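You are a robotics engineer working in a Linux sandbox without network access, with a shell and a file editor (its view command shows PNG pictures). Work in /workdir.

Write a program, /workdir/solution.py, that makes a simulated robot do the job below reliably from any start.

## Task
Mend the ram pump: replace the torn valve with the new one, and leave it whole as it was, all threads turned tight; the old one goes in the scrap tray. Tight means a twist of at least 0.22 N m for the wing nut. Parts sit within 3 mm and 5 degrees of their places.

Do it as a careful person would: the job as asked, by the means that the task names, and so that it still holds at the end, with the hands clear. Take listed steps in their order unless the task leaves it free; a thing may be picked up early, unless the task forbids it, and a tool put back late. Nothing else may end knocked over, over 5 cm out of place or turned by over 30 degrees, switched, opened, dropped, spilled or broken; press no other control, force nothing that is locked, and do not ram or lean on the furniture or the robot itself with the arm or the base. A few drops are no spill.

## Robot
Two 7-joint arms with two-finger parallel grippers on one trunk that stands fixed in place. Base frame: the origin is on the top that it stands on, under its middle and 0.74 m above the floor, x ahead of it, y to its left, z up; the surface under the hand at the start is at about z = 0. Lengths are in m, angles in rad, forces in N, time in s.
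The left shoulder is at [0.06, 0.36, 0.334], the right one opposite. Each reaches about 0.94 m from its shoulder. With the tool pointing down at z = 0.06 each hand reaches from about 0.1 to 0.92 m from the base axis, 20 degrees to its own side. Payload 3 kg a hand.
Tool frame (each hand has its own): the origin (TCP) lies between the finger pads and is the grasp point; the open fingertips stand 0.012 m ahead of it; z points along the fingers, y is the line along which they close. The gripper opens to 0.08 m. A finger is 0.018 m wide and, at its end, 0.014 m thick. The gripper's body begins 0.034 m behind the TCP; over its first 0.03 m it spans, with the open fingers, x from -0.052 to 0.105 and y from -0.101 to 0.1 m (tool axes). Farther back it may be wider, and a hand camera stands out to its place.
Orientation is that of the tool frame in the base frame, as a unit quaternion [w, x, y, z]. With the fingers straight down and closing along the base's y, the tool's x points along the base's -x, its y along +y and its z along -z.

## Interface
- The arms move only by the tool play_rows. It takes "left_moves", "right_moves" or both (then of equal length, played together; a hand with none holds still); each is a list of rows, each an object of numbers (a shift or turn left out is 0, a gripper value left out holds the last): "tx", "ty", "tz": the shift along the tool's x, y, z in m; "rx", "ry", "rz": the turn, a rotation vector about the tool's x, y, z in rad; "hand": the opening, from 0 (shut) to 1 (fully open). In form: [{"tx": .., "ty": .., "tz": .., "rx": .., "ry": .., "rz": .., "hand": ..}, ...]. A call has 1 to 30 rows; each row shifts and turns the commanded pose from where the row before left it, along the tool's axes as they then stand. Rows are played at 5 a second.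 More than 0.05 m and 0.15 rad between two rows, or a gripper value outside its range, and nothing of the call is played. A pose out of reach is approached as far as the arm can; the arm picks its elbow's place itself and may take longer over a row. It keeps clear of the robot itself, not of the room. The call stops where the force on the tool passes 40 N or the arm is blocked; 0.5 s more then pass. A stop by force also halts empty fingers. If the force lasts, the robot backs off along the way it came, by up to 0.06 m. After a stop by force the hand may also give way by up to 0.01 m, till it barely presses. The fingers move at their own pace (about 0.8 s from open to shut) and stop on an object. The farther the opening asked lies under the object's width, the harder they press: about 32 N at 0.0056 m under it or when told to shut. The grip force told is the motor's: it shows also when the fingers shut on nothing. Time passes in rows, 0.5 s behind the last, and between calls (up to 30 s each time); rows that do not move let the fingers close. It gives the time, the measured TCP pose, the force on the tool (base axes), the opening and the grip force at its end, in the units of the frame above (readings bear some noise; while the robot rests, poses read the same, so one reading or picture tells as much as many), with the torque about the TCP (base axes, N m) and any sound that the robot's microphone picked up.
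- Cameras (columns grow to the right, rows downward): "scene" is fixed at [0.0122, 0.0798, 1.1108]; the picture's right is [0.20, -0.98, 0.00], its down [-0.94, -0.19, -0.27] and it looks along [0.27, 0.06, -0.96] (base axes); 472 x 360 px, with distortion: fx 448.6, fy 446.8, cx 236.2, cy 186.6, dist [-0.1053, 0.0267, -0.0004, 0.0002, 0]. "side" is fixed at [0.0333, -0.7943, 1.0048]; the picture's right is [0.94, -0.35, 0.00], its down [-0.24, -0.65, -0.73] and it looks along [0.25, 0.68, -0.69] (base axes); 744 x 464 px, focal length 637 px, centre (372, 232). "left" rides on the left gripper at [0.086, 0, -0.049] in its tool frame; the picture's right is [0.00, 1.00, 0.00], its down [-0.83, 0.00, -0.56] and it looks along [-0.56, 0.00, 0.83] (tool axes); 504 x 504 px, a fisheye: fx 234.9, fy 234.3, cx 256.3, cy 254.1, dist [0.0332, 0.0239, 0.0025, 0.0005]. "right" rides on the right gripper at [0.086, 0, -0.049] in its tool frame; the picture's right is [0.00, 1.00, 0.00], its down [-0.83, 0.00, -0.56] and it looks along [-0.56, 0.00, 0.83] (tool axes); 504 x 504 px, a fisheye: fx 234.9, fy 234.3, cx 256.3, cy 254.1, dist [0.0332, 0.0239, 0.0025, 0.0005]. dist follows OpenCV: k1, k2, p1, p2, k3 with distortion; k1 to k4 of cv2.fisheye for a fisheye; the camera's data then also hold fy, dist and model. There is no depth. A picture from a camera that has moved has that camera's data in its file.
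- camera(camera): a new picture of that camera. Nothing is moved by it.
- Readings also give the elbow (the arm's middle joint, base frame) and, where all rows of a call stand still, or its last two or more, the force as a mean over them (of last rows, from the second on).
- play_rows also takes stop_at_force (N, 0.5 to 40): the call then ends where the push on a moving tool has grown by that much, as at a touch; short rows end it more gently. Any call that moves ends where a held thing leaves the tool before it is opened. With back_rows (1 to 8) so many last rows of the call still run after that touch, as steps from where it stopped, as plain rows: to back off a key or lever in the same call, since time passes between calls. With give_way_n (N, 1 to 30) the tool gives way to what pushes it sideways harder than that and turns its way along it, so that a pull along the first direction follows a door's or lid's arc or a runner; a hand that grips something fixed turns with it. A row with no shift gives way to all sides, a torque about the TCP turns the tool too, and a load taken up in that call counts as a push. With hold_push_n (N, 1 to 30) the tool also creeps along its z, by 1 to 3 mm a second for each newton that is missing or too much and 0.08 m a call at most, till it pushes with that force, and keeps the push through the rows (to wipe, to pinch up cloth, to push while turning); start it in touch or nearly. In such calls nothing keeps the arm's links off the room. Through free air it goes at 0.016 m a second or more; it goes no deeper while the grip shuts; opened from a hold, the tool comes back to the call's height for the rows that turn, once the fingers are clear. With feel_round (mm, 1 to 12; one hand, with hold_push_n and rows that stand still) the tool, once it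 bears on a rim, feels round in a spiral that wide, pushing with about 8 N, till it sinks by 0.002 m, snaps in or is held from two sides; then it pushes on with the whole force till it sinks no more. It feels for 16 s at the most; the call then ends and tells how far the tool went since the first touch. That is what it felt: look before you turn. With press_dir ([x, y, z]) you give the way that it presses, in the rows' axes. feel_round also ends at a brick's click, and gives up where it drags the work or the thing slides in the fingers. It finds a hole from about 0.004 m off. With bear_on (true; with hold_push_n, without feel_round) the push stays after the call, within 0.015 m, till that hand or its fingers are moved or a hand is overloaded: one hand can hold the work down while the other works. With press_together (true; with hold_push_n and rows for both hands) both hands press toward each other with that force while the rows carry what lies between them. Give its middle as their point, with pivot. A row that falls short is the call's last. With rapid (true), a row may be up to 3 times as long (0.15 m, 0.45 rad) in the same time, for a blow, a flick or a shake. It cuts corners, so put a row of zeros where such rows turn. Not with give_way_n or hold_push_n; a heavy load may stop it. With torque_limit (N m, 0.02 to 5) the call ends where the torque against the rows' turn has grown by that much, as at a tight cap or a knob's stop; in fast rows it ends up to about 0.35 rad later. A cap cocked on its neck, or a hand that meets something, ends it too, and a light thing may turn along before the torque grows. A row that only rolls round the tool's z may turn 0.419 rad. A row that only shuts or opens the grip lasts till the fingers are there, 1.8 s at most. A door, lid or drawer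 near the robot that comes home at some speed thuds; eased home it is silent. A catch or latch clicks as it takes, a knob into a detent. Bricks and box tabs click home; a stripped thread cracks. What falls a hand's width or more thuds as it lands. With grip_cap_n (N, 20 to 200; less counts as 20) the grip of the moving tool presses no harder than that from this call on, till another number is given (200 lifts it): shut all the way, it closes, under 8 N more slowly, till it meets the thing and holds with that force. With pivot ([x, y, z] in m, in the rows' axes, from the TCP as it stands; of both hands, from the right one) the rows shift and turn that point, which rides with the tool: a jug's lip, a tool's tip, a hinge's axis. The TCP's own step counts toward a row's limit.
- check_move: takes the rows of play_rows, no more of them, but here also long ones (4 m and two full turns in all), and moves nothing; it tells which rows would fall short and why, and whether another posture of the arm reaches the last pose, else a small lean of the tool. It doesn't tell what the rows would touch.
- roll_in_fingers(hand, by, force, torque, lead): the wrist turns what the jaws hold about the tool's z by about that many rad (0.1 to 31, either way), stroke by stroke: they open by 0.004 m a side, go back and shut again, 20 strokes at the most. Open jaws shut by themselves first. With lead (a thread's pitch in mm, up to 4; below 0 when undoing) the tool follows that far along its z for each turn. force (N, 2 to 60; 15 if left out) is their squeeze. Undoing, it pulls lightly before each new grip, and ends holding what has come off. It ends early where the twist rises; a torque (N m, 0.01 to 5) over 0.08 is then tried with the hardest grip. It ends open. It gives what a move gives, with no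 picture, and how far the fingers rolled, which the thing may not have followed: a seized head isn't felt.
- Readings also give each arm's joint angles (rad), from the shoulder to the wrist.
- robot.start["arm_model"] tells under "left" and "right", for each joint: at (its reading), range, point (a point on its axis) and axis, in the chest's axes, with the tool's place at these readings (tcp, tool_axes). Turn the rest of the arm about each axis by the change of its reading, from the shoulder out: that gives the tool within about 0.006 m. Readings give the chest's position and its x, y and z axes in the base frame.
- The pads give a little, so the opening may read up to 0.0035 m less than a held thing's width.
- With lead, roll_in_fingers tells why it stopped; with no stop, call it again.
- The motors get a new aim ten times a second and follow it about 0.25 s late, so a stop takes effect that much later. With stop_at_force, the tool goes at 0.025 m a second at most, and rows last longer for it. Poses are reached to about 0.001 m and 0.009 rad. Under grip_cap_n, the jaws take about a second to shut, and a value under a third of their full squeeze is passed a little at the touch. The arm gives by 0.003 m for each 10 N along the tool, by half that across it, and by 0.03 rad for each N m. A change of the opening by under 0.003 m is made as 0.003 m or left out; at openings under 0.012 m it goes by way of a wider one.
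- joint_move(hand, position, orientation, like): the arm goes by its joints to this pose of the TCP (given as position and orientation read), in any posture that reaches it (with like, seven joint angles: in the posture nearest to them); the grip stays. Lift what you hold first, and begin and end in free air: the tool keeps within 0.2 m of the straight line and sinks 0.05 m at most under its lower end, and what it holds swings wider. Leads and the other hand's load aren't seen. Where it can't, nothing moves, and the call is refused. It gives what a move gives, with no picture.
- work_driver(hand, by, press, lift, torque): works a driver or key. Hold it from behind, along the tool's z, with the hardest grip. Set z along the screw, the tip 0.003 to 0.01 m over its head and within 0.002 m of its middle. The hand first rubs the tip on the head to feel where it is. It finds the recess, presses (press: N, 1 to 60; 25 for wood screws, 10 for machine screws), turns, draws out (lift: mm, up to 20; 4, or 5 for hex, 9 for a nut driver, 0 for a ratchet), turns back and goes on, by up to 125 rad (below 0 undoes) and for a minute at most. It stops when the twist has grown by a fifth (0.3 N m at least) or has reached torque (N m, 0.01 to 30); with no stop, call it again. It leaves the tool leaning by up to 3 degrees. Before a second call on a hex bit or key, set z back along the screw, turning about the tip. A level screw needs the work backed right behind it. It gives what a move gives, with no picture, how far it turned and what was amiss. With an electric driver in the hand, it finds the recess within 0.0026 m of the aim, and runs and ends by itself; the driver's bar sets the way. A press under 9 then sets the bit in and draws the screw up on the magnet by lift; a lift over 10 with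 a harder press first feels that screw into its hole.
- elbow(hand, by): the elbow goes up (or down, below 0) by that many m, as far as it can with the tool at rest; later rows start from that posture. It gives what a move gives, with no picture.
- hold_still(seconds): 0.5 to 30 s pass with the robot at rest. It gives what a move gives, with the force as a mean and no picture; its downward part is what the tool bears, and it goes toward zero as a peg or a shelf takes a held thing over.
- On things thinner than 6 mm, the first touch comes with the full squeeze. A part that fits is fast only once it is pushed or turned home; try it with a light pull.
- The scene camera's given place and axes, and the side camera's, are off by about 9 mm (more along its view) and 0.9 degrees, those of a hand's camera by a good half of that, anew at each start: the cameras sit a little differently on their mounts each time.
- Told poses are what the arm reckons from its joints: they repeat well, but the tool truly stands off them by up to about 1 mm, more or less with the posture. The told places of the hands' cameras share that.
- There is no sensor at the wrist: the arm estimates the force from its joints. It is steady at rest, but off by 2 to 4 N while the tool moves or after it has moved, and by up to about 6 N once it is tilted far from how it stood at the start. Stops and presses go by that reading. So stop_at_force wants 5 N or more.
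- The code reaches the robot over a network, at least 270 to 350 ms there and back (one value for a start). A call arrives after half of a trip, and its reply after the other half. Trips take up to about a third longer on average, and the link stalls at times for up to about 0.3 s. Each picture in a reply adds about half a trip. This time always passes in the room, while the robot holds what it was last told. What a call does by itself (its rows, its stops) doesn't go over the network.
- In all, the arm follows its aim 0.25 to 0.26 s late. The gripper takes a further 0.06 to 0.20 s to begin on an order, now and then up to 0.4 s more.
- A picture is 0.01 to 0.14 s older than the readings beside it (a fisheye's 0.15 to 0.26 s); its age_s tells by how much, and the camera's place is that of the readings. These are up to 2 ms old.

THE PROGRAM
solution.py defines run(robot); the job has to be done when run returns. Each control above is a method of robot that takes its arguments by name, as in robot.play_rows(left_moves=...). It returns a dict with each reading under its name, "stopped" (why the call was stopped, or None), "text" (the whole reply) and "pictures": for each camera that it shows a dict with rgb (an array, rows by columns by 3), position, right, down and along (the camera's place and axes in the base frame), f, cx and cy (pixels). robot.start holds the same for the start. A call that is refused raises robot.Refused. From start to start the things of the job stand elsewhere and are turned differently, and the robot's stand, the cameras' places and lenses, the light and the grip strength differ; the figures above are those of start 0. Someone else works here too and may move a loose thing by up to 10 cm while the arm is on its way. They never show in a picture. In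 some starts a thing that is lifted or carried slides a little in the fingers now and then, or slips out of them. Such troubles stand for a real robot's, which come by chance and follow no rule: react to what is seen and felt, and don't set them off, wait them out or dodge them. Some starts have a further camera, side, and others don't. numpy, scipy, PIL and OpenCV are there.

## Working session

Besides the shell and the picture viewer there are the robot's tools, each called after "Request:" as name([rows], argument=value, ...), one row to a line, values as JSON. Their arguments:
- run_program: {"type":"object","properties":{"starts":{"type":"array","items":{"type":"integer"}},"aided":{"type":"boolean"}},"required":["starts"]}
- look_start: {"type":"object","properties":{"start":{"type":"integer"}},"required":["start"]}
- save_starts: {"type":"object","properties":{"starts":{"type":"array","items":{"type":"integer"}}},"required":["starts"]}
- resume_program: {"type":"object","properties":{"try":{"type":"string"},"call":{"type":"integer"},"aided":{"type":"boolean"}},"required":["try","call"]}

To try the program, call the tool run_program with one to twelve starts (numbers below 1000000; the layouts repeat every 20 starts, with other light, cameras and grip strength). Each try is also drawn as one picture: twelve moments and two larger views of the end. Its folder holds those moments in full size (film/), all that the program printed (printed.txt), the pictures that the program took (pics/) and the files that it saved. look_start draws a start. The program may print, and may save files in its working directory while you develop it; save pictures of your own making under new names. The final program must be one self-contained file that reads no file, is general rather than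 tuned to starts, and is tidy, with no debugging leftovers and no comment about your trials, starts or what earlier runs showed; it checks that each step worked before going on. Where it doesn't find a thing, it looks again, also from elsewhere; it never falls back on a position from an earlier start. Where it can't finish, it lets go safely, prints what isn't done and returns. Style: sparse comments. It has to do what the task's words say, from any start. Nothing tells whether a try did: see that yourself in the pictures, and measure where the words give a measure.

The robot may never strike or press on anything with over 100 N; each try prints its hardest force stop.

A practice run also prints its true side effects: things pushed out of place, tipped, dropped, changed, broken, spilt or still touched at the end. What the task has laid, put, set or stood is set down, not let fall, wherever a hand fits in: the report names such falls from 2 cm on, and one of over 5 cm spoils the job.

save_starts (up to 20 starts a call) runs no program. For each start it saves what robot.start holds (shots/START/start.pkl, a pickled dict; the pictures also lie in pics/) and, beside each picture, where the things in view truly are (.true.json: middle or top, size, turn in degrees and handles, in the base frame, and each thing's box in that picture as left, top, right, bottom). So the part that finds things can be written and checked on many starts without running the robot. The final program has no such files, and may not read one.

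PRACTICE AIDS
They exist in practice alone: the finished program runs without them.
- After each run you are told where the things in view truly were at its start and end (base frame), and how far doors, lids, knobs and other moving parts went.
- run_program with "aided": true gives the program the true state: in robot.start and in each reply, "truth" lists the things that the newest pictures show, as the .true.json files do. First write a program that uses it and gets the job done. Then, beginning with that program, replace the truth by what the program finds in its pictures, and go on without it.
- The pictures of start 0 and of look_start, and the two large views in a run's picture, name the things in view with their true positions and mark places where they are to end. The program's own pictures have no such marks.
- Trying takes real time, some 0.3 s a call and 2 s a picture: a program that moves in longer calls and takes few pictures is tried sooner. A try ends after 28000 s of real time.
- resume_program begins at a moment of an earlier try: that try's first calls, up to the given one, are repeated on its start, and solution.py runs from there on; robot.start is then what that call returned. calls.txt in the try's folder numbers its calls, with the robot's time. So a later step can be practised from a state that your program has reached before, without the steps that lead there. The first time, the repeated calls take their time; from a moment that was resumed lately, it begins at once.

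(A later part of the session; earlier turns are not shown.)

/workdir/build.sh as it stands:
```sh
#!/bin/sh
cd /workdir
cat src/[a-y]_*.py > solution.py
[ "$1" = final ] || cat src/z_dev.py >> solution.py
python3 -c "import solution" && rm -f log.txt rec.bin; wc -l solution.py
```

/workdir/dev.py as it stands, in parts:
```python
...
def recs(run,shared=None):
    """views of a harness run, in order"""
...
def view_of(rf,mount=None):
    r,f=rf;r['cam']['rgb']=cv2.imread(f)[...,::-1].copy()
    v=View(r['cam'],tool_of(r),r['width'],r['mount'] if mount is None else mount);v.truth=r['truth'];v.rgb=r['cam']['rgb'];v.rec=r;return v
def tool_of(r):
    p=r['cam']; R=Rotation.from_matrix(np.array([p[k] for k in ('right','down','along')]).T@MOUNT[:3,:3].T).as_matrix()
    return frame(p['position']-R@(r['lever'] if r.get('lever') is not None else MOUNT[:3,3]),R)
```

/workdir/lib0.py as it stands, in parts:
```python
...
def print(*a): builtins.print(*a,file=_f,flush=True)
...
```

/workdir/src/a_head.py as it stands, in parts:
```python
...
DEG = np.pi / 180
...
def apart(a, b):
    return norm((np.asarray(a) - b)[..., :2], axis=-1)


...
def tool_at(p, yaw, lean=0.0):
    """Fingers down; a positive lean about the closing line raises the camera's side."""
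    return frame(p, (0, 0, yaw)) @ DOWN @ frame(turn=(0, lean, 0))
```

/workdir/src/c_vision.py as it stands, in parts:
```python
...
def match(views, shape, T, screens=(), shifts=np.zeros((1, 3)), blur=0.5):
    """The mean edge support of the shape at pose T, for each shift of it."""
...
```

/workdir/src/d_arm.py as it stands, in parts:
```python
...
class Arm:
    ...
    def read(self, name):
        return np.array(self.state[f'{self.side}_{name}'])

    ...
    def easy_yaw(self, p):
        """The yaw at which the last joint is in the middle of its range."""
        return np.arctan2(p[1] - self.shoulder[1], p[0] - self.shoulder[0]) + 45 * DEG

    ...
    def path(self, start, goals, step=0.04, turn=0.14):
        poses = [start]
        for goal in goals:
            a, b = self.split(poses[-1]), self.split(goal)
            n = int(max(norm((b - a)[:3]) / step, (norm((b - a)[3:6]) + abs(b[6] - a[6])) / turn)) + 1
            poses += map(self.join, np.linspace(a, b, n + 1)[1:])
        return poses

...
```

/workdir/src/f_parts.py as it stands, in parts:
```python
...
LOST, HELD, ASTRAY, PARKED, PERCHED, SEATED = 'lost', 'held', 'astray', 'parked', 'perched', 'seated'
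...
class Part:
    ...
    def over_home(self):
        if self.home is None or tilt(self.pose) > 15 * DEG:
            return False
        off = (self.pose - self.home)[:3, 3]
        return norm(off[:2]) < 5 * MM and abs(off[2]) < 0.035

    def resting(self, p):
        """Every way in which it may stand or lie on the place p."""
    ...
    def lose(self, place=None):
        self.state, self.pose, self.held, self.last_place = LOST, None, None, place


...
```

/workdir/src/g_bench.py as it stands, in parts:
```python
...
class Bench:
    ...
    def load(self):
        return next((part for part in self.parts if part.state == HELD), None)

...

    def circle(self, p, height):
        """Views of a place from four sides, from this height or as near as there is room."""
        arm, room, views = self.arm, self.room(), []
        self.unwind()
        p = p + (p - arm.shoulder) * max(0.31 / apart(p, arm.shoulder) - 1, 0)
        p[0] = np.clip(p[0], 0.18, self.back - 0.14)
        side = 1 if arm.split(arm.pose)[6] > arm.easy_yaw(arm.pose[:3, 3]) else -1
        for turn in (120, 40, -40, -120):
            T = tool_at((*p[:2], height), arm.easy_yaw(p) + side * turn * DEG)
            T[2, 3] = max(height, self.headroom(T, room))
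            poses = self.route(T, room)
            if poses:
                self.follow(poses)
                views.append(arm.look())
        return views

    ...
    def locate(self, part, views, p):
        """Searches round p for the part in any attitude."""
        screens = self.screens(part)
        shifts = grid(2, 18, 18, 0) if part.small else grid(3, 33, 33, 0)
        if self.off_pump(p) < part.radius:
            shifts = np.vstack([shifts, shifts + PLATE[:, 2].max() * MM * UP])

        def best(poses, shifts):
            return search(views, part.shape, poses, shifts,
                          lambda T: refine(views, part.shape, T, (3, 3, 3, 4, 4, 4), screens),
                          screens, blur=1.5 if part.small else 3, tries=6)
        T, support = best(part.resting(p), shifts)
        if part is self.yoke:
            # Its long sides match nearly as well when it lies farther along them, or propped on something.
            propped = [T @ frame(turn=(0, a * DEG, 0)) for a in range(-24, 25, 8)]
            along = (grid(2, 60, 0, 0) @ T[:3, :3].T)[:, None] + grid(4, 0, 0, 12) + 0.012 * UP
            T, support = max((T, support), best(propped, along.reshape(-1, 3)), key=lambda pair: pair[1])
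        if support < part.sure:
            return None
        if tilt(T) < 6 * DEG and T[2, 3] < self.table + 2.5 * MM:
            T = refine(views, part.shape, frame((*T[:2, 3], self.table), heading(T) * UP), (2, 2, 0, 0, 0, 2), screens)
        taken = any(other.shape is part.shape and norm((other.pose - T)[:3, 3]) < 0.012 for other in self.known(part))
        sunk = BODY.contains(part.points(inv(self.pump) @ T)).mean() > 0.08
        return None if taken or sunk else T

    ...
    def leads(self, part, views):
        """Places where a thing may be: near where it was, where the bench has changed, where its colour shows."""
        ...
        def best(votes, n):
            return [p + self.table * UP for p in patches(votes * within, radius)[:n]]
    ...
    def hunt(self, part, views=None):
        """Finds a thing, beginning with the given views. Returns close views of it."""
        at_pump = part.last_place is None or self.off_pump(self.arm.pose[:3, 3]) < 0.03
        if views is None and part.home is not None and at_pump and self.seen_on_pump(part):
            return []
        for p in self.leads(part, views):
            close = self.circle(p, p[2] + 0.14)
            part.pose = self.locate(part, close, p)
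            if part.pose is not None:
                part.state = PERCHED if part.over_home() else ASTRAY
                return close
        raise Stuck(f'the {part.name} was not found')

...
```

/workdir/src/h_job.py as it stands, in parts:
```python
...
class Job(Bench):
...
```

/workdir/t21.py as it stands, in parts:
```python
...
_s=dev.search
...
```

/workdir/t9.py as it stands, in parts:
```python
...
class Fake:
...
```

```bash
cd /workdir && tail -12 dev.py; grep  "locate" runs/0[3-6]*/log.txt | grep -E "q0\.(2[4-9]|3|4|50|51)" | cut -c6-190
```

```text
    while True:
        try:R.append(pickle.load(f))
        except EOFError:break
    files=[p for p in sorted(glob.glob(f'/workdir/runs/{run}/pics/*_right.png'),key=lambda p:int(os.path.basename(p).split('_')[0])) if not os.path.basename(p).startswith('000')]
    files=files[-len(R):]
    return list(zip(R,files))
def view_of(rf,mount=None):
    r,f=rf;r['cam']['rgb']=cv2.imread(f)[...,::-1].copy()
    v=View(r['cam'],tool_of(r),r['width'],r['mount'] if mount is None else mount);v.truth=r['truth'];v.rgb=r['cam']['rgb'];v.rec=r;return v
def tool_of(r):
    p=r['cam']; R=Rotation.from_matrix(np.array([p[k] for k in ('right','down','along')]).T@MOUNT[:3,:3].T).as_matrix()
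    return frame(p['position']-R@(r['lever'] if r.get('lever') is not None else MOUNT[:3,3]),R)
035_start131/log.txt: 519  737   locate True q0.51 at (122.8 107.0 20.9 y104 t119.9) TRUE-est [0.4 0.3 0.5] tilt 120/120
040_start149/log.txt: 533  792   locate True q0.45 at (517.8 -35.9 0.5 y78 t0.8) TRUE-est [ 1.1 10.9 -0.5] tilt 0/1
040_start152/log.txt: 387  583   locate True q0.46 at (607.6 -214.5 -0.2 y39 t0.3) TRUE-est [8.3 5.5 0.2] tilt 0/0
040_start152/log.txt: 445  662   locate True q0.44 at (625.7 -185.0 -0.6 y57 t1.3) TRUE-est [-12.7 -20.    0.6] tilt 0/1
040_start153/log.txt: 689 1026   locate True q0.46 at (519.3 -0.9 -0.5 y68 t1.3) TRUE-est [ 6.6 17.   0.5] tilt 0/1
043_start154/log.txt: 515  759   locate False q0.30 at (492.7 101.2 1.6 y91 t9.2) 
044_start161/log.txt:  84  115   locate False q0.41 at (401.6 -298.9 -1.8 y77 t1.3) TRUE-est [ 3.4 22.6  1.8] tilt 0/1
044_start161/log.txt: 146  200   locate False q0.40 at (401.5 -299.5 -1.6 y77 t1.1) TRUE-est [ 3.5 23.2  1.6] tilt 0/1
044_start161/log.txt: 217  289   locate False q0.39 at (401.5 -299.4 -1.3 y77 t1.5) TRUE-est [ 3.3 23.1  1.3] tilt 0/1
044_start166/log.txt:  84  124   locate False q0.40 at (423.2 -243.6 -0.9 y62 t2.0) TRUE-est [ 8.3 20.5  0.9] tilt 0/2
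044_start166/log.txt: 144  208   locate False q0.39 at (422.7 -243.7 -1.1 y62 t1.7) TRUE-est [ 8.7 20.7  1.1] tilt 0/2
044_start166/log.txt: 222  322   locate False q0.40 at (422.7 -243.8 -1.2 y62 t1.7) TRUE-est [ 8.7 20.8  1.3] tilt 0/2
044_start167/log.txt:  84  117   locate False q0.40 at (362.5 -166.0 -2.5 y112 t0.3) TRUE-est [-8.6 19.   2.5] tilt 0/0
044_start167/log.txt: 194  275   locate False q0.38 at (362.7 -166.4 -2.7 y112 t0.2) TRUE-est [-8.7 19.3  2.7] tilt 0/0
044_start167/log.txt: 308  440   locate False q0.37 at (363.1 -167.4 -2.1 y112 t1.0) TRUE-est [-9.4 20.3  2.1] tilt 0/1
044_start167/log.txt: 414  606   locate False q0.36 at (363.2 -167.3 -1.8 y111 t1.6) TRUE-est [-9.1 20.7  1.9] tilt 0/2
044_start167/log.txt: 512  748   locate False q0.37 at (363.0 -167.9 -0.4 y112 t1.8) TRUE-est [-9.2 20.5  0.4] tilt 0/2
044_start171/log.txt: 158  236   locate False q0.36 at (131.3 104.2 -2.3 y73 t1.3) TRUE-est [-13.    2.    2.3] tilt 0/1
044_start171/log.txt: 253  364   locate False q0.39 at (131.3 106.3 -6.1 y72 t10.6) TRUE-est [-10.7   0.1   6.4] tilt 0/11
044_start171/log.txt: 315  452   locate False q0.34 at (130.7 104.3 -1.7 y74 t0.9) TRUE-est [-12.6   1.9   1.7] tilt 0/1
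045_start173/log.txt: 394  566   locate False q0.39 at (303.1 -126.4 10.0 y52 t7.4) TRUE-est [ 3.3 -0.7  9.1] tilt 164/7
045_start173/log.txt: 428  621   locate False q0.39 at (303.7 -125.5 9.2 y52 t7.8) TRUE-est [ 2.6 -1.5  9.9] tilt 164/8
045_start173/log.txt: 461  669   locate False q0.24 at (337.6 -218.8 -1.7 y83 t12.0) TRUE-est [-29.6  91.7  20.8] tilt 164/12
045_start173/log.txt: 498  719   locate True q0.49 at (307.5 169.8 0.1 y90 t9.8) TRUE-est [  -1.3 -296.8   19. ] tilt 164/10
045_start178/log.txt: 933 1066   locate False q0.30 at (324.1 161.1 92.7 y-180 t179.4) TRUE-est [-160.1  -10.9  -70.8] tilt 0/179
048_start214/log.txt: 654  963   locate True q0.50 at (351.0 -75.1 1.2 y-2 t1.6) TRUE-est [-0.7  0.1 -0.7] tilt 0/2
048_start223/log.txt: 707 1012   locate False q0.26 at (159.7 -100.0 33.9 y-131 t94.6) TRUE-est [-1.7 -7.2  1.1] tilt 94/95
049_start227/log.txt: 568  866   locate False q0.25 at (417.7 -312.1 1.2 y46 t5.0) TRUE-est [-22.4  20.8  -1.2] tilt 0/5
049_start231/log.txt: 458  678   locate True q0.51 at (117.8 105.7 4.2 y0 t0.4) TRUE-est [ 0.3 -0.7 -0.1] tilt 0/0
055_start326/log.txt:1157 1312   locate False q0.25 at (478.6 -109.1 9.1 y134 t89.2) TRUE-est [-46.2   0.9   1.8] tilt 0/89
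```

```bash
cd /workdir && python - <<'E'
import re
p='src/g_bench.py'; s=open(p).read()
old="""            T, support = max((T, support), best(propped, along.reshape(-1, 3)), key=lambda pair: pair[1])
"""
new=old+"""        elif part.small and support < part.sure and len(views) > 3:  # it may be hidden in one of the views
            views = sorted(views, key=lambda view: match([view], part.shape, T, screens)[0])[1:]
            T, support = best(part.resting(p), shifts)
"""
assert old in s; open(p,'w').write(s.replace(old,new))
E
cat > t24.py <<'E'
from t23 import *
NAMES={'wing nut':'wing nut','new valve':'new valve','torn valve':'torn'}
def groups(run):
    R=recs(run); out=[]; cur=[]
    for r in R:
        st=r[0]['stack']; key=tuple(st)
        t=tool_of(r[0])[:3,3]
        if 'circle' in st and 'hunt' in st and 'seen_on_pump' not in st:
            if cur and (len(cur)==4 or apart(t,tool_of(cur[0][0])[:3,3])>.01): out.append(cur); cur=[]
            cur.append(r)
        elif cur: out.append(cur); cur=[]
    return [g for g in out+[cur] if len(g)==4]
def one(a):
    run,k=a; g=groups(run)[k]; V=[view_of(r) for r in g]; r=g[0][0]; j=Job(Fake(0)); j.pump=r['pump']; j.table=j.pump[2,3]
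    for q,(n,pose,held,state) in zip(j.parts,r['parts']): q.pose,q.held,q.state=pose,held,state
    out=[]
    for part in (j.nuts[0],j.fresh):
        keep=part.state; p=np.r_[V[0].tool[:2,3],j.table]
        things=[t for v in V for t in v.truth or [] if 'centre' in t and ('nut' if part in j.nuts else 'valve') in t['name']]
        if any(apart(t['centre'],p)<.045 for t in things) or not V[0].truth: continue
        part.state=LOST; log=[]; dev.search=lambda *a,**k:(log.append(_s(*a,**k)),log[-1])[1]
        T=j.locate(part,V,p); part.state=keep
        out.append((run,k,part.name,round(log[0][1],2),round(log[-1][1],2),T is not None,(log[-1][0][:3,3]*1e3).round()))
    return out
from t21 import _s
if __name__=='__main__':
    A=[]
    for r in sorted(glob.glob('runs/04[3-9]_*')+glob.glob('runs/05[0-8]_*')+glob.glob('runs/06[1-8]_*')):
        if os.path.exists(r+'/rec.bin'):
            r=os.path.basename(r); G=groups(r); A+=[(r,k) for k in range(len(G)) if 'take_stock' not in G[k][0][0]['stack']]
    print(len(A),flush=True)
    with Pool(2) as p: O=sum(p.map(one,A),[])
    for o in sorted(O,key=lambda o:-o[4])[:16]: print(o)
    print(len(O),np.percentile([o[3:5] for o in O],[50,90,99,100],axis=0)*100)
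E
time python t23.py; time timeout 560 python t24.py
```

```text
0.49352872367724965 [ 452. -103.    1.] 161.95985313436074 0.9770700649634979 [np.float64(0.48), np.float64(0.47), np.float64(0.47), np.float64(0.04)]
  true [0.] [ 451. -103.   -0.] 161.61538597788837 [np.float64(0.5), np.float64(0.48), np.float64(0.47), np.float64(0.06)]
0.27311959226912796 [ 474. -103.   12.] 107.4279298373541 88.80323497215963 [np.float64(0.33), np.float64(0.27), np.float64(0.14), np.float64(0.19)]
  true [0.] [ 451. -103.   -0.] 161.22029361081786 [np.float64(0.5), np.float64(0.56), np.float64(0.47), np.float64(0.12)]
0.5427235041633537 [ 452. -103.    1.] 161.71583028835138 0.24602590698134225 [np.float64(0.5), np.float64(0.65), np.float64(0.64), np.float64(0.5), np.float64(0.41), np.float64(0.36)]
  true [1.] [ 452. -103.   -0.] 161.65830380345284 [np.float64(0.51), np.float64(0.65), np.float64(0.64), np.float64(0.51), np.float64(0.4), np.float64(0.35)]
156
Still running in the background as job /tmp/bash_jobs.1000/65b5040d29ec (pid 16674).
real	0m28.773s
user	0m28.428s
sys	0m0.128s
```

```bash
cd /workdir; cat /tmp/bash_jobs.1000/65b5040d29ec/stdout | tail -25; cat /tmp/bash_jobs.1000/65b5040d29ec/rc; cat /tmp/bash_jobs.1000/65b5040d29ec/stderr | tail; ps aux | grep t24 | head -5; grep -n "hidden in one" -A3 src/g_bench.py
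```

```text
0.49352872367724965 [ 452. -103.    1.] 161.95985313436074 0.9770700649634979 [np.float64(0.48), np.float64(0.47), np.float64(0.47), np.float64(0.04)]
  true [0.] [ 451. -103.   -0.] 161.61538597788837 [np.float64(0.5), np.float64(0.48), np.float64(0.47), np.float64(0.06)]
0.27311959226912796 [ 474. -103.   12.] 107.4279298373541 88.80323497215963 [np.float64(0.33), np.float64(0.27), np.float64(0.14), np.float64(0.19)]
  true [0.] [ 451. -103.   -0.] 161.22029361081786 [np.float64(0.5), np.float64(0.56), np.float64(0.47), np.float64(0.12)]
0.5427235041633537 [ 452. -103.    1.] 161.71583028835138 0.24602590698134225 [np.float64(0.5), np.float64(0.65), np.float64(0.64), np.float64(0.5), np.float64(0.41), np.float64(0.36)]
  true [1.] [ 452. -103.   -0.] 161.65830380345284 [np.float64(0.51), np.float64(0.65), np.float64(0.64), np.float64(0.51), np.float64(0.4), np.float64(0.35)]
156
124

real	0m28.773s
user	0m28.428s
sys	0m0.128s

real	9m20.015s
user	0m1.801s
sys	0m0.078s
agent    16710  0.0  0.0   4320  2616 ?        S    17:05   0:00 grep t24
147:        elif part.small and support < part.sure and len(views) > 3:  # it may be hidden in one of the views
148-            views = sorted(views, key=lambda view: match([view], part.shape, T, screens)[0])[1:]
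149-            T, support = best(part.resting(p), shifts)
150-        if support < part.sure:
```

```bash
cd /workdir && python - <<'E'
s=open('t24.py').read()
s=s.replace("with Pool(2) as p: O=sum(p.map(one,A),[])","""O=[]
    import random; random.Random(0).shuffle(A)
    for a in A:
        o=one(a); O+=o
        for x in o: print(x,flush=True)""")
open('t24.py','w').write(s)
E
(nohup nice python t24.py > /tmp/t24.out 2>&1 &) ; echo '{"troubles":20,"last":120}' > cfg.json; ./build.sh
```

```text
1827 solution.py
```

Request:
run_program(starts=[406], aided=true)

```text
start 406: the program ran to its end; ended at 1663 s after 1134 calls; force stops 0; side effects: none; picture: runs/070_start406/film.png
truly, at the start (base frame, m): new valve middle [0.285, -0.195, 0.011], turned -20.0 degrees; air dome middle [0.37, 0.12, 0.132], turned -90.0 degrees; yoke bar middle [0.37, 0.12, 0.187], turned -90.0 degrees; wing nut middle [0.37, 0.175, 0.202], turned -90.0 degrees; wing nut middle [0.37, 0.065, 0.202], turned -90.0 degrees; ram scrap top [0.431, -0.223, 0.004], turned -118.0 degrees; tin oiler middle [0.5, -0.08, 0.088], turned -86.0 degrees; leaflet middle [0.641, 0.446, 0.133], turned -100.0 degrees
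truly, at the end (base frame, m): new valve middle [0.37, 0.119, 0.081], turned -19.0 degrees; air dome middle [0.37, 0.12, 0.132], turned -91.0 degrees; yoke bar middle [0.37, 0.12, 0.187], turned -90.0 degrees; wing nut middle [0.37, 0.175, 0.202], turned -140.0 degrees; wing nut middle [0.37, 0.065, 0.202], turned -110.0 degrees; torn valve middle [0.432, -0.223, 0.015], turned -39.0 degrees; ram scrap top [0.431, -0.223, 0.004], turned -118.0 degrees; tin oiler middle [0.5, -0.08, 0.088], turned -86.0 degrees
```

```bash
cd /workdir && awk '/TROUBLE/{f=1} f' runs/070_start406/log.txt | grep -v "see_nut\|close_on\|wrench" | cut -c1-220 | head -70; wc -l /tmp/t24.out; python - <<'E'
import json,glob
for f in glob.glob('shots/6/pics/*.true.json'):
    d=json.load(open(f)); d=d if isinstance(d,list) else d.get('things',d)
    for t in d:
        if 'oiler' in t['name']: print(t)
E
```

```text
 467  700   !! TROUBLE in pick_up : the arm fell short of its way | q0.81 tool (285.1 -194.4 99.7 y-105 t179.5) w 0.036 [ 150  -33 -116  302  -90   39   -8]
 467  700  > recover 
 469  702  J [ 139  -61 -104  303  -92   68   -7]
 469  702  > hunt new valve
 485  723   locate True q0.83 at (284.1 -194.9 0.3 y-0 t1.1) TRUE-est [ 1.  -0.2 -0.2] tilt 0/1
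 485  723  hunt (284.1 -194.8 -0.2 y-0 t0.0) astray TRUE-est [ 0.9 -0.2  0.3] tilt 0/0
 491  723  J [ 165  -70 -130  292 -107   78 -216]
 494  735  !! UNWIND [ 44 -56  10 228   5 142  52] None
 494  735  > pick_up new valve
 495  735   choose [ 284.1 -194.8   19.3    0.     0.    -0.   120. ] open 36 db 0.0
 501  747   confirm new valve q0.78 TRUE-est [ 0.2 -0.4  0.3] tilt 0/0
 504  750   !! MOVED new valve [ 285. -195.   11.] [ 324. -277.   11.]
 504  750   !! TROUBLE in confirm : the new valve is not where it should be | q0.35 tool (284.0 -195.1 64.2 y-60 t179.7) w 0.036 [ -64  -78  176  292  154   76 -242]
 504  750  > recover 
 506  754  J [ -44  -82  150  298  135   84 -231]
 506  754  > hunt new valve
 509  761   !! UNWIND [ 42 -56  12 228   6 141  51] None
 525  783   locate False q0.12 at (293.1 -177.7 16.5 y-0 t115.7) TRUE-est [ 40.7 -99.3  -0.8] tilt 0/116
 557  823   locate True q0.83 at (323.5 -276.9 0.7 y-0 t0.9) TRUE-est [ 0.7 -0.2 -0.6] tilt 0/1
 557  823  hunt (323.4 -276.8 -0.2 y-0 t0.0) astray TRUE-est [ 0.6 -0.2  0.3] tilt 0/0
 558  823  choose [ 323.4 -276.8   19.3    0.    -0.     0.    75. ] open 36 db 0.0
 558  823  J [  72  -32  -49  299  -35   46 -264]
 558  823  > pick_up new valve
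 559  823   choose [ 323.4 -276.8   19.3    0.    -0.     0.    60. ] open 36 db 0.0
 565  836   confirm new valve q0.82 TRUE-est [-0.1 -0.4  0.3] tilt 0/0
 568  839   confirm new valve q0.80 TRUE-est [-0.3 -0.5  0.3] tilt 0/0
 569  843   . {'stop_at_force': 8} z19.2 F [-0.9, 0.7, -1.0] Mz 0.0 w 0.036 
 577  852   check_hold held(-0.5 -0.1 19.2 lean 0.3 -0.2) q0.64 alt 0.65 held(-0.5 0.4 18.9 lean -0.1 -0.1) ok w10.1 TRUE-est [-0.8 -0.7  0.4] tilt 0/0
 577  852  J [-110  -74  190  289  162   69 -178]
 577  852  > fit new valve
 586  866   check_hold held(-0.5 -0.0 19.2 lean 0.3 -0.2) q0.62 alt 0.61 held(1.3 -0.0 18.7 lean -6.2 -0.2) ok w10.1 TRUE-est [-1.  -0.   0.3] tilt 0/0
 591  873   . {'stop_at_force': 7} z112.6 F [-0.6, -0.7, 0.3] Mz -0.15 w 0.0101 stopped in row 6 TOUCH
 592  879   . {'hold_push_n': 8, 'feel_round': 3} z89.1 F [-0.8, 0.6, 0.3] Mz -0.03 w 0.015 the right tool went since the first touch: [0.0002, -0.001, -0.0233] | stopped in row 5 (right hand): it sank and bears again, o
 594  880   check_hold held(-0.5 -0.0 19.0 lean 0.4 -0.2) q0.56 alt 0.56 held(-0.1 -0.2 18.7 lean 1.2 -0.2) ok w15.0 TRUE-est [-1.  -0.8 -0.1] tilt 0/0
 594  880   lower_home off home [ 0.9 -0.   0.4] F[-0.4  0.4 -0.3]
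 598  885   confirm new valve q0.68 TRUE-est [-1.3 -0.5  0.3] tilt 0/0
 598  885  J [-103  -86  195  206  102   98  -60]
 601  892  !! UNWIND [ 41 -56  12 228   7 141  51] None
 601  892  > pick_up air dome
 602  892   choose [179.8  74.9  92.3   0.    0.   -0.  120. ] open 80 db 0.0
 608  902   confirm air dome q0.62 TRUE-est [-0.   0.4  0.2] tilt 0/0
 611  905   confirm air dome q0.62 TRUE-est [0.  0.2 0.2] tilt 0/0
 612  910   . {'stop_at_force': 8} z92.4 F [-0.6, 1.7, 0.6] Mz 0.01 w 0.0801 
 620  919   check_hold held(-0.7 -0.4 92.5 lean 0.1 0.2) q0.57 alt 0.58 held(-0.3 -0.4 91.5 lean 0.4 0.3) ok w57.0 TRUE-est [-0.4 -0.3 -0.2] tilt 0/0
 620  919  J [ 91  14  36 256 -11  45 -70]
 620  919  > fit air dome
 629  931   check_hold held(0.0 -0.3 92.1 lean -0.3 0.2) q0.63 alt 0.64 held(0.2 -0.7 90.9 lean 0.1 0.4) ok w57.0 TRUE-est [-0.6  0.2  0.3] tilt 0/0
 634  940   . {'stop_at_force': 7} z162.5 F [-0.9, 0.1, -5.1] Mz -0.03 w 0.0567 stopped in row 10 TOUCH
 636  941   check_hold held(0.3 -0.2 91.7 lean -0.4 0.2) q0.65 alt 0.65 held(0.3 -0.0 91.1 lean 0.4 0.3) ok w56.7 TRUE-est [-0.6 -0.1 -0.9] tilt 0/0
 636  941   lower_home off home [ 0.5 -0.1  1.1] F[-0.9 -0.2 -3.9]
 641  946   confirm air dome q0.65 TRUE-est [-0.7  0.2  0.2] tilt 0/0
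 641  946  J [ 87  23  12 212  -3  78   6]
 641  946  > pick_up yoke
 642  946   choose [255.2 -89.3  13.3   0.    0.   -0.  104.9] open 50 db 0.0
 649  956   confirm yoke q0.85 TRUE-est [-0.1 -0.2  0.2] tilt 0/0
 652  959   confirm yoke q0.81 TRUE-est [-0.1  0.3  0.2] tilt 0/0
 653  964   . {'stop_at_force': 8} z12.7 F [-1.0, 0.1, 0.8] Mz -0.06 w 0.0497 
 661  973   check_hold held(0.0 0.1 13.2 lean -0.0 -0.1) q0.69 alt 0.70 held(0.2 0.1 12.8 lean 0.1 0.0) ok w29.7 TRUE-est [ 0.1 -0.1  0.1] tilt 0/0
 661  973  J [ 87  21   2 288 -16   3 -75]
 661  973  > fit yoke
 668  984   check_hold held(-0.0 0.1 13.4 lean 0.3 -0.1) q0.73 alt 0.73 held(-0.2 0.1 13.1 lean 0.5 -0.0) ok w29.7 TRUE-est [-0.3 -0.  -0. ] tilt 0/0
 673  993   . {'stop_at_force': 7} z195.8 F [-0.4, 0.2, -2.9] Mz 0.13 w 0.0297 stopped in row 19 TOUCH
 675  994   check_hold held(0.1 0.1 13.2 lean 0.3 -0.1) q0.73 alt 0.72 held(0.2 -0.0 13.1 lean 0.3 -0.0) ok w29.7 TRUE-est [-0.2  0.2 -0.7] tilt 0/0
 675  994   lower_home off home [ 0.1 -0.1  0.9] F[-0.5  0.3 -3.1]
 679  999   confirm yoke q0.73 TRUE-est [-0.5  0.1  0.2] tilt 0/0
 679  999  J [101  18  -2 209   0  86 -57]
 679  999  > pick_up wing nut
 680  999   choose [ 389.8 -389.7   14.8    0.    -0.     0.    45.1] open 56 db 0.0
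 686 1009   confirm wing nut q0.55 TRUE-est [ 0.3 -0.4  0.7] tilt 0/0
 689 1012   confirm wing nut q0.59 TRUE-est [ 0.1 -0.5  0.7] tilt 0/0
172 /tmp/t24.out
{'name': 'tin oiler', 'centre': [0.5, -0.08, 0.088], 'size': [0.072, 0.072, 0.177], 'yaw': -86.0, 'tilt': 0, 'foot_top_z': [0.0, 0.177], 'box': [353, 142, 382, 217]}
{'name': 'tin oiler', 'centre': [0.5, -0.08, 0.088], 'size': [0.072, 0.072, 0.177], 'yaw': -86.0, 'tilt': 0, 'foot_top_z': [0.0, 0.177], 'box': [291, 164, 321, 190]}
{'name': 'tin oiler', 'centre': [0.5, -0.08, 0.088], 'size': [0.072, 0.072, 0.177], 'yaw': -86.0, 'tilt': 0, 'foot_top_z': [0.0, 0.177], 'box': [263, 111, 306, 153]}
{'name': 'tin oiler', 'centre': [0.5, -0.08, 0.088], 'size': [0.072, 0.072, 0.177], 'yaw': -86.0, 'tilt': 0, 'foot_top_z': [0.0, 0.177], 'box': [69, 164, 143, 217]}
```

```bash
cd /workdir && grep -n "> pick_up wing nut" runs/070_start406/log.txt; ls runs/070_start406/state_*; sed -n 706,716p runs/069_start406/calls.txt; cat then2.py; python - <<'E'
import re
O=[eval(l.replace('np.float64','').replace('array','')) for l in open('/tmp/t24.out') if l.startswith('(')]
print(len(O))
for o in sorted(O,key=lambda o:-o[4])[:12]: print(o)
E
```

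```text
212: 679  999  > pick_up wing nut
249: 815 1203  > pick_up wing nut
runs/070_start406/state_1115.pkl
runs/070_start406/state_198.pkl
runs/070_start406/state_210.pkl
runs/070_start406/state_340.pkl
runs/070_start406/state_353.pkl
runs/070_start406/state_369.pkl
runs/070_start406/state_381.pkl
runs/070_start406/state_396.pkl
runs/070_start406/state_410.pkl
runs/070_start406/state_424.pkl
runs/070_start406/state_459.pkl
runs/070_start406/state_469.pkl
runs/070_start406/state_491.pkl
runs/070_start406/state_506.pkl
runs/070_start406/state_558.pkl
runs/070_start406/state_577.pkl
runs/070_start406/state_598.pkl
runs/070_start406/state_620.pkl
runs/070_start406/state_641.pkl
runs/070_start406/state_661.pkl
runs/070_start406/state_679.pkl
runs/070_start406/state_68.pkl
runs/070_start406/state_698.pkl
runs/070_start406/state_815.pkl
runs/070_start406/state_836.pkl
runs/070_start406/state_947.pkl
706 1076.5 s play_rows
707 1077.1 s check_move
708 1078.4 s play_rows
709 1083.1 s play_rows
710 1084.2 s play_rows
711 1085.3 s play_rows
712 1085.7 s camera
713 1087.1 s play_rows
714 1088.6 s play_rows
715 1089.1 s check_move
716 1092.3 s play_rows
if _CFG['case'] == 'lost': self.nuts[1].lose(np.array([0.45, -0.3, self.table]))
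if _CFG['case'] == 'locked':
    for k, q in enumerate(self.nuts): q.pose, q.state = frame((0.5, -0.3 + 0.1 * k, self.table)), PARKED
173
('045_start178', 23, 'wing nut', 0.34, 0.37, False, [163.0, 115.0, 21.0])
('043_start154', 0, 'new valve', 0.35, 0.37, False, [393.0, 212.0, 20.0])
('048_start219', 2, 'new valve', 0.28, 0.35, False, [454.0, -104.0, 18.0])
('045_start178', 29, 'wing nut', 0.33, 0.35, False, [163.0, 115.0, 21.0])
('045_start186', 2, 'wing nut', 0.27, 0.34, False, [298.0, -183.0, 7.0])
('045_start178', 33, 'wing nut', 0.35, 0.34, False, [163.0, 115.0, 21.0])
('065_start387', 5, 'new valve', 0.33, 0.34, False, [269.0, 293.0, 32.0])
('045_start178', 30, 'wing nut', 0.35, 0.33, False, [163.0, 115.0, 21.0])
('045_start178', 20, 'wing nut', 0.33, 0.33, False, [163.0, 115.0, 22.0])
('045_start178', 26, 'wing nut', 0.35, 0.32, False, [163.0, 115.0, 21.0])
('045_start178', 10, 'wing nut', 0.32, 0.32, False, [164.0, 150.0, 21.0])
('045_start178', 19, 'wing nut', 0.28, 0.31, False, [163.0, 115.0, 21.0])
```

```bash
cd /workdir && pkill -f t24.py; cat > then3.py <<'E'
for q in self.nuts:
    if q.state == PARKED: q.lose(np.array([0.36, -0.12, self.table]))
E
echo '{"troubles":20,"last":120,"state":"/workdir/runs/070_start406/state_815.pkl","then":"/workdir/then3.py"}' > cfg.json; ./build.sh
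```

```text
1827 solution.py
```

Request:
resume_program(try="069_start406", call=713, aided=true)

```text
start 406: the program ran to its end; ended at 1783 s after 457 calls; force stops 0; side effects: none; picture: runs/071_start406/film.png
truly, at the start (base frame, m): new valve middle [0.285, -0.195, 0.011], turned -20.0 degrees; air dome middle [0.37, 0.12, 0.132], turned -90.0 degrees; yoke bar middle [0.37, 0.12, 0.187], turned -90.0 degrees; wing nut middle [0.37, 0.175, 0.202], turned -90.0 degrees; wing nut middle [0.37, 0.065, 0.202], turned -90.0 degrees; ram scrap top [0.431, -0.223, 0.004], turned -118.0 degrees; tin oiler middle [0.5, -0.08, 0.088], turned -86.0 degrees; leaflet middle [0.641, 0.446, 0.133], turned -100.0 degrees
truly, at the end (base frame, m): new valve middle [0.37, 0.12, 0.081], turned -47.0 degrees; air dome middle [0.37, 0.12, 0.132], turned -89.0 degrees; yoke bar middle [0.37, 0.119, 0.187], turned -91.0 degrees; wing nut middle [0.37, 0.175, 0.202], turned -121.0 degrees; wing nut middle [0.37, 0.065, 0.202], turned -127.0 degrees; torn valve middle [0.432, -0.222, 0.015], turned -35.0 degrees; ram scrap top [0.431, -0.223, 0.004], turned -118.0 degrees; tin oiler middle [0.5, -0.08, 0.088], turned -86.0 degrees
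```

```bash
cd /workdir && grep -v "see_nut\|close_on\|wrench" runs/071_start406/log.txt | cut -c1-220 | head -60
```

```text
   0    0  J [ 34   0  33 277   0  37 -34]
 815    0  J [ 34   0  33 277   0  37 -34]
 815    0  > hunt wing nut
 831 1107   locate False q0.05 at (360.0 -138.5 7.6 y-90 t92.0) TRUE-est [101.5  35.6   3.8] tilt 0/92
 863 1154   locate False q0.27 at (472.2 -101.4 10.9 y107 t89.6) TRUE-est [-31.2  -4.6   0. ] tilt 0/90
 877 1187   chart_leaflet q0.79 (640.5 444.5 -0.2 y-10 t0.0)
 893 1208   locate False q0.08 at (294.9 -184.5 20.2 y-90 t177.8) TRUE-est [156.5  81.5   1.3] tilt 0/178
 896 1223   !! UNWIND [ 42 -55  12 228   6 142  51] None
 913 1244   locate True q0.49 at (451.9 -103.1 0.8 y163 t1.7) TRUE-est [-0.6  0.2 -0.2] tilt 0/2
 913 1244  hunt (451.9 -102.9 -0.2 y162 t0.0) astray TRUE-est [-0.9 -0.1  0.7] tilt 0/0
 913 1244  J [  42    1   16  250    0   62 -288]
 913 1244  > pick_up wing nut
 914 1244   choose [ 451.9 -102.9   15.7   12.   -20.8    0.    30. ] open 41 db 3.2
 920 1266   confirm wing nut q0.44 TRUE-est [-0.9 -0.1  0.7] tilt 0/0
 923 1269   confirm wing nut q0.47 TRUE-est [-0.9 -0.4  0.7] tilt 0/0
 924 1274   . {'stop_at_force': 8} z15.1 F [-0.6, -1.1, -0.2] Mz 0.04 w 0.0409 
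 930 1281   check_hold held(6.1 0.0 14.4 lean -23.8 -0.1) q0.14 alt 0.24 held(20.5 -0.2 21.3 lean -47.1 -0.1) CROOKED w15.0 TRUE-est [-2.6 -1.8  0.1] tilt 0/0
 930 1281  J [ -32   59   69  239 -210   27  175]
 930 1281  > fit wing nut
 930 1281   > park wing nut
 932 1281    choose [ 568.8 -285.7   14.8    0.     0.    -0.   101.9] open 56 db 0.0
 933 1281    choose [ 569.9 -283.8   16.6   13.    -7.5    0.    60. ] open 41 db 2.2
 939 1296    check_hold held(6.1 0.0 14.4 lean -23.8 -0.1) q0.24 alt 0.40 held(3.7 0.3 19.6 lean -38.9 0.0) CROOKED w15.0 TRUE-est [-1.6 -2.6  1. ] tilt 9/9
 940 1299    . {'stop_at_force': 6} z19.6 F [-0.1, 0.2, -0.1] Mz -0.09 w 0.015 
 941 1301    . {'stop_at_force': 6} z16.1 F [-0.2, -0.4, 0.2] Mz -0.13 w 0.015 stopped in row 7 TOUCH
 945 1305    !! TROUBLE in confirm : the wing nut is not where it should be | q0.23 tool (563.3 -294.8 64.5 y-120 t165.1) w 0.0413 [ -99   72   91  236 -100   36  -33]
 945 1305  > recover 
 947 1308  J [-114   66  107  241  -89   41  -41]
 947 1308  > hunt wing nut
 963 1329   locate True q0.55 at (567.6 -288.9 -0.0 y40 t0.9) TRUE-est [ 0.6 -0.1  0.5] tilt 0/1
 963 1329  hunt (567.4 -288.9 -0.2 y40 t0.0) astray TRUE-est [ 0.6 -0.1  0.7] tilt 0/0
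 964 1329  choose [ 567.4 -288.9   14.8    0.     0.    -0.   130.3] open 56 db 0.4
 964 1329  J [-62  30  74 233 -36  61 156]
 964 1329  > pick_up wing nut
 965 1329   choose [ 567.4 -288.9   14.8    0.     0.    -0.   130.3] open 56 db 0.4
 971 1346   confirm wing nut q0.60 TRUE-est [ 0.9 -0.4  0.7] tilt 0/0
 974 1349   confirm wing nut q0.66 TRUE-est [ 0.8 -0.5  0.7] tilt 0/0
 975 1354   . {'stop_at_force': 8} z15.0 F [-0.6, -1.2, -0.2] Mz -0.17 w 0.0563 
 983 1363   check_hold held(0.4 -0.0 15.0 lean 0.1 -0.1) q0.71 alt 0.72 held(-0.0 0.0 15.1 lean 2.5 -0.2) ok w39.2 TRUE-est [ 0.8 -0.1  0.7] tilt 0/0
 983 1363  J [ -95   88  100  222 -120   77 -135]
 983 1363  > fit wing nut
 993 1381   check_hold held(0.4 0.1 15.0 lean 0.1 -0.1) q0.72 alt 0.72 held(1.0 -0.1 14.9 lean -0.7 -0.2) ok w39.2 TRUE-est [ 1.   0.3 -0.1] tilt 0/0
 998 1388   . {'stop_at_force': 7} z214.1 F [-1.0, -1.5, 0.3] Mz -0.02 w 0.0392 stopped in row 6 TOUCH
1000 1389   check_hold held(0.4 0.0 15.0 lean 0.1 -0.1) q0.70 alt 0.70 held(1.1 -0.1 14.7 lean -0.6 -0.2) ok w39.2 TRUE-est [0.4 0.  0.5] tilt 0/0
1000 1389   lower_home off home [-0.5  0.1  7.2] F[-0.9 -1.2 -0.1]
1000 1389   > screw wing nut
1002 1394    is_free False F[ 3.1  3.3 -7.4]
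1098 1538  J [  -5   97  136  185 -102  124 -174]
1098 1538  > tighten 
1101 1546   !! UNWIND [ 41 -56  12 228   6 141  51] None
1113 1563   . {'torque_limit': 0.6} z207.1 F [-2.3, 0.5, -0.1] Mz -0.11 w 0.0161 
1131 1587   . {'torque_limit': 0.6} z207.4 F [-3.7, 0.9, 0.2] Mz 0.0 w 0.0161 
1147 1610   . {'torque_limit': 0.6} z207.3 F [-0.8, 1.0, -0.1] Mz 0.23 w 0.0161 
1164 1636   . {'torque_limit': 0.6} z207.4 F [-1.4, -0.1, 0.0] Mz -0.09 w 0.0161 
1182 1663   . {'torque_limit': 0.6} z207.0 F [-1.0, -0.2, -0.4] Mz 0.3 w 0.015 
1198 1686   . {'torque_limit': 0.6} z206.9 F [-0.7, 0.2, 0.1] Mz 0.15 w 0.0157 stopped in row 11 (right hand): the torque grew by the amount asked
1214 1708   . {'torque_limit': 0.6} z206.3 F [-0.6, 0.1, 0.2] Mz 0.14 w 0.0157 stopped in row 9 (right hand): the torque grew by the amount asked
1231 1730   . {'torque_limit': 0.6} z206.9 F [-1.2, -0.9, 0.5] Mz 0.07 w 0.0157 stopped in row 8 (right hand): the torque grew by the amount asked
1247 1751   . {'torque_limit': 0.6} z207.5 F [1.0, 1.3, -0.6] Mz 0.04 w 0.0154 stopped in row 8 (right hand): the torque grew by the amount asked
1253 1758  J [ 49  12  44 228  -7  75 -98]
```

```bash
cd /workdir && python - <<'E'
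p='src/g_bench.py'; s=open(p).read()
def rep(a,b):
    global s
    assert s.count(a)==1,a; s=s.replace(a,b)
rep("    def circle(self, p, height):","    def circle(self, p, height, twist=0):")
rep("tool_at((*p[:2], height), arm.easy_yaw(p) + side * turn * DEG)","tool_at((*p[:2], height), arm.easy_yaw(p) + (side * turn + twist) * DEG)")
rep("""        for p in self.leads(part, views):
            close = self.circle(p, p[2] + 0.14)
            part.pose = self.locate(part, close, p)
            if part.pose is not None:
                part.state = PERCHED if part.over_home() else ASTRAY
                return close
""","""        for twist in (0, -25, 25):
            for p in self.leads(part, views):
                close = self.circle(p, p[2] + 0.14, twist)
                part.pose = self.locate(part, close, p)
                if part.pose is not None:
                    part.state = PERCHED if part.over_home() else ASTRAY
                    return close
""")
open(p,'w').write(s)
E
cat > then3.py <<'E'
for q in self.nuts:
    if q.state == PARKED: q.lose(np.array([0.36, -0.12, self.table]))
def _mk(self=self, real=Job.locate, circle=Job.circle, log=_log):
    tw = [0]
    def c(p, h, twist=0): tw[0] = twist; return circle(self, p, h, twist)
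    def l(part, views, p):
        T = real(self, part, views, p); log('twist', tw[0], 'views', len(views))
        if tw[0] == 25 and T is not None: self.locate = real.__get__(self); return T
    self.circle, self.locate = c, l
_mk()
E
./build.sh
```

```text
1828 solution.py
```

Request:
resume_program(try="069_start406", call=713, aided=true)

```text
start 406: the program ran to its end; ended at 2908 s after 1098 calls; force stops 0; side effects: none; picture: runs/072_start406/film.png
truly, at the start (base frame, m): new valve middle [0.285, -0.195, 0.011], turned -20.0 degrees; air dome middle [0.37, 0.12, 0.132], turned -90.0 degrees; yoke bar middle [0.37, 0.12, 0.187], turned -90.0 degrees; wing nut middle [0.37, 0.175, 0.202], turned -90.0 degrees; wing nut middle [0.37, 0.065, 0.202], turned -90.0 degrees; ram scrap top [0.431, -0.223, 0.004], turned -118.0 degrees; tin oiler middle [0.5, -0.08, 0.088], turned -86.0 degrees; leaflet middle [0.641, 0.446, 0.133], turned -100.0 degrees
truly, at the end (base frame, m): air dome middle [0.37, 0.12, 0.132], turned -89.0 degrees; yoke bar middle [0.37, 0.119, 0.187], turned -91.0 degrees; wing nut middle [0.37, 0.175, 0.202], turned -105.0 degrees; wing nut middle [0.37, 0.065, 0.202], turned -145.0 degrees; torn valve middle [0.432, -0.222, 0.015], turned -35.0 degrees; ram scrap top [0.431, -0.223, 0.004], turned -118.0 degrees; tin oiler middle [0.5, -0.08, 0.088], turned -86.0 degrees
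```

```bash
cd /workdir && grep -v "see_nut\|close_on\|wrench" runs/072_start406/log.txt | grep "True\|TROUBLE\|confirm\|check_hold\|END\|PRINT\|hunt" | cut -c1-190; grep twist runs/072_start406/log.txt | awk '{print $4,$6}' | sort | uniq -c; grep "locate False" runs/072_start406/log.txt | awk '{print $5}' | sort | tail -4
```

```text
 815    0  > hunt wing nut
 913 1245   locate True q0.48 at (451.7 -102.9 0.7 y162 t1.0) TRUE-est [-0.5  0.1 -0.2] tilt 0/1
1221 1799   locate True q0.50 at (451.3 -103.0 1.5 y162 t0.7) TRUE-est [-0.3 -0.1 -1. ] tilt 0/1
1512 2316   locate True q0.46 at (451.6 -102.8 1.1 y162 t0.2) TRUE-est [-0.6 -0.2 -0.6] tilt 0/0
1512 2316  hunt (451.6 -102.8 -0.2 y162 t0.0) astray TRUE-est [-0.6 -0.2  0.7] tilt 0/0
1519 2330   confirm wing nut q0.46 TRUE-est [-1.3 -0.4  0.7] tilt 0/0
1522 2333   confirm wing nut q0.47 TRUE-est [-1.  -0.6  0.7] tilt 0/0
1531 2347   check_hold held(7.5 0.0 14.0 lean -23.7 -0.3) q0.19 alt 0.24 held(19.2 0.3 23.8 lean -48.0 -0.5) CROOKED w15.0 TRUE-est [-1.4 -0.9  0.3] tilt 1/0
1540 2361    check_hold held(7.5 0.0 14.0 lean -23.7 -0.3) q0.26 alt 0.34 held(6.8 -0.2 17.0 lean -39.0 -0.1) CROOKED w15.0 TRUE-est [-0.  -1.9  0.6] tilt 8/9
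1546 2371    !! TROUBLE in confirm : the wing nut is not where it should be | q0.23 tool (564.0 -294.4 63.8 y-120 t165.0) w 0.0409 [-102   75   94  235 -104   39  -31]
1548 2374  > hunt wing nut
1564 2396   locate True q0.56 at (568.1 -288.5 -0.3 y41 t0.8) TRUE-est [-0.   0.4  0.8] tilt 0/1
1564 2396  hunt (568.0 -288.4 -0.2 y41 t0.0) astray TRUE-est [0.  0.4 0.7] tilt 0/0
1572 2413   confirm wing nut q0.60 TRUE-est [0.1 0.2 0.7] tilt 0/0
1575 2416   confirm wing nut q0.65 TRUE-est [ 0.4 -0.1  0.7] tilt 0/0
1584 2430   check_hold held(-0.3 0.1 14.5 lean 0.0 -0.4) q0.70 alt 0.70 held(-0.4 0.0 14.4 lean 1.7 -0.4) ok w39.5 TRUE-est [ 0.3 -0.  -0.1] tilt 0/0
1594 2448   check_hold held(-0.2 0.1 14.6 lean 0.0 -0.4) q0.70 alt 0.70 held(0.5 0.2 13.9 lean 0.8 -0.5) ok w39.5 TRUE-est [ 0.5 -0.4  0.8] tilt 0/0
1601 2457   check_hold held(-0.2 0.1 14.6 lean 0.1 -0.4) q0.70 alt 0.70 held(0.2 0.3 14.3 lean -1.0 -0.4) ok w39.5 TRUE-est [ 0.2 -0.   0.4] tilt 0/0
1911 2904  confirm air dome q0.73 TRUE-est [-0.1  0.4  0.2] tilt 0/0
1911 2904  confirm yoke q0.64 TRUE-est [0.1 0.1 0.2] tilt 0/0
1913 2907  PRINT The pump is mended.
1913 2907  END cpu 339
     15 -25 4
     19 0 4
      1 25 4
q0.28
q0.28
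q0.28
q0.28
```

```bash
cd /workdir && echo '{"troubles":20,"last":120}' > cfg.json && ./build.sh final && awk 'length>120' solution.py | head; grep -n "open(\|pickle\|truth" solution.py | head; cp solution.py final_v10.py
```

```text
1703 solution.py
```

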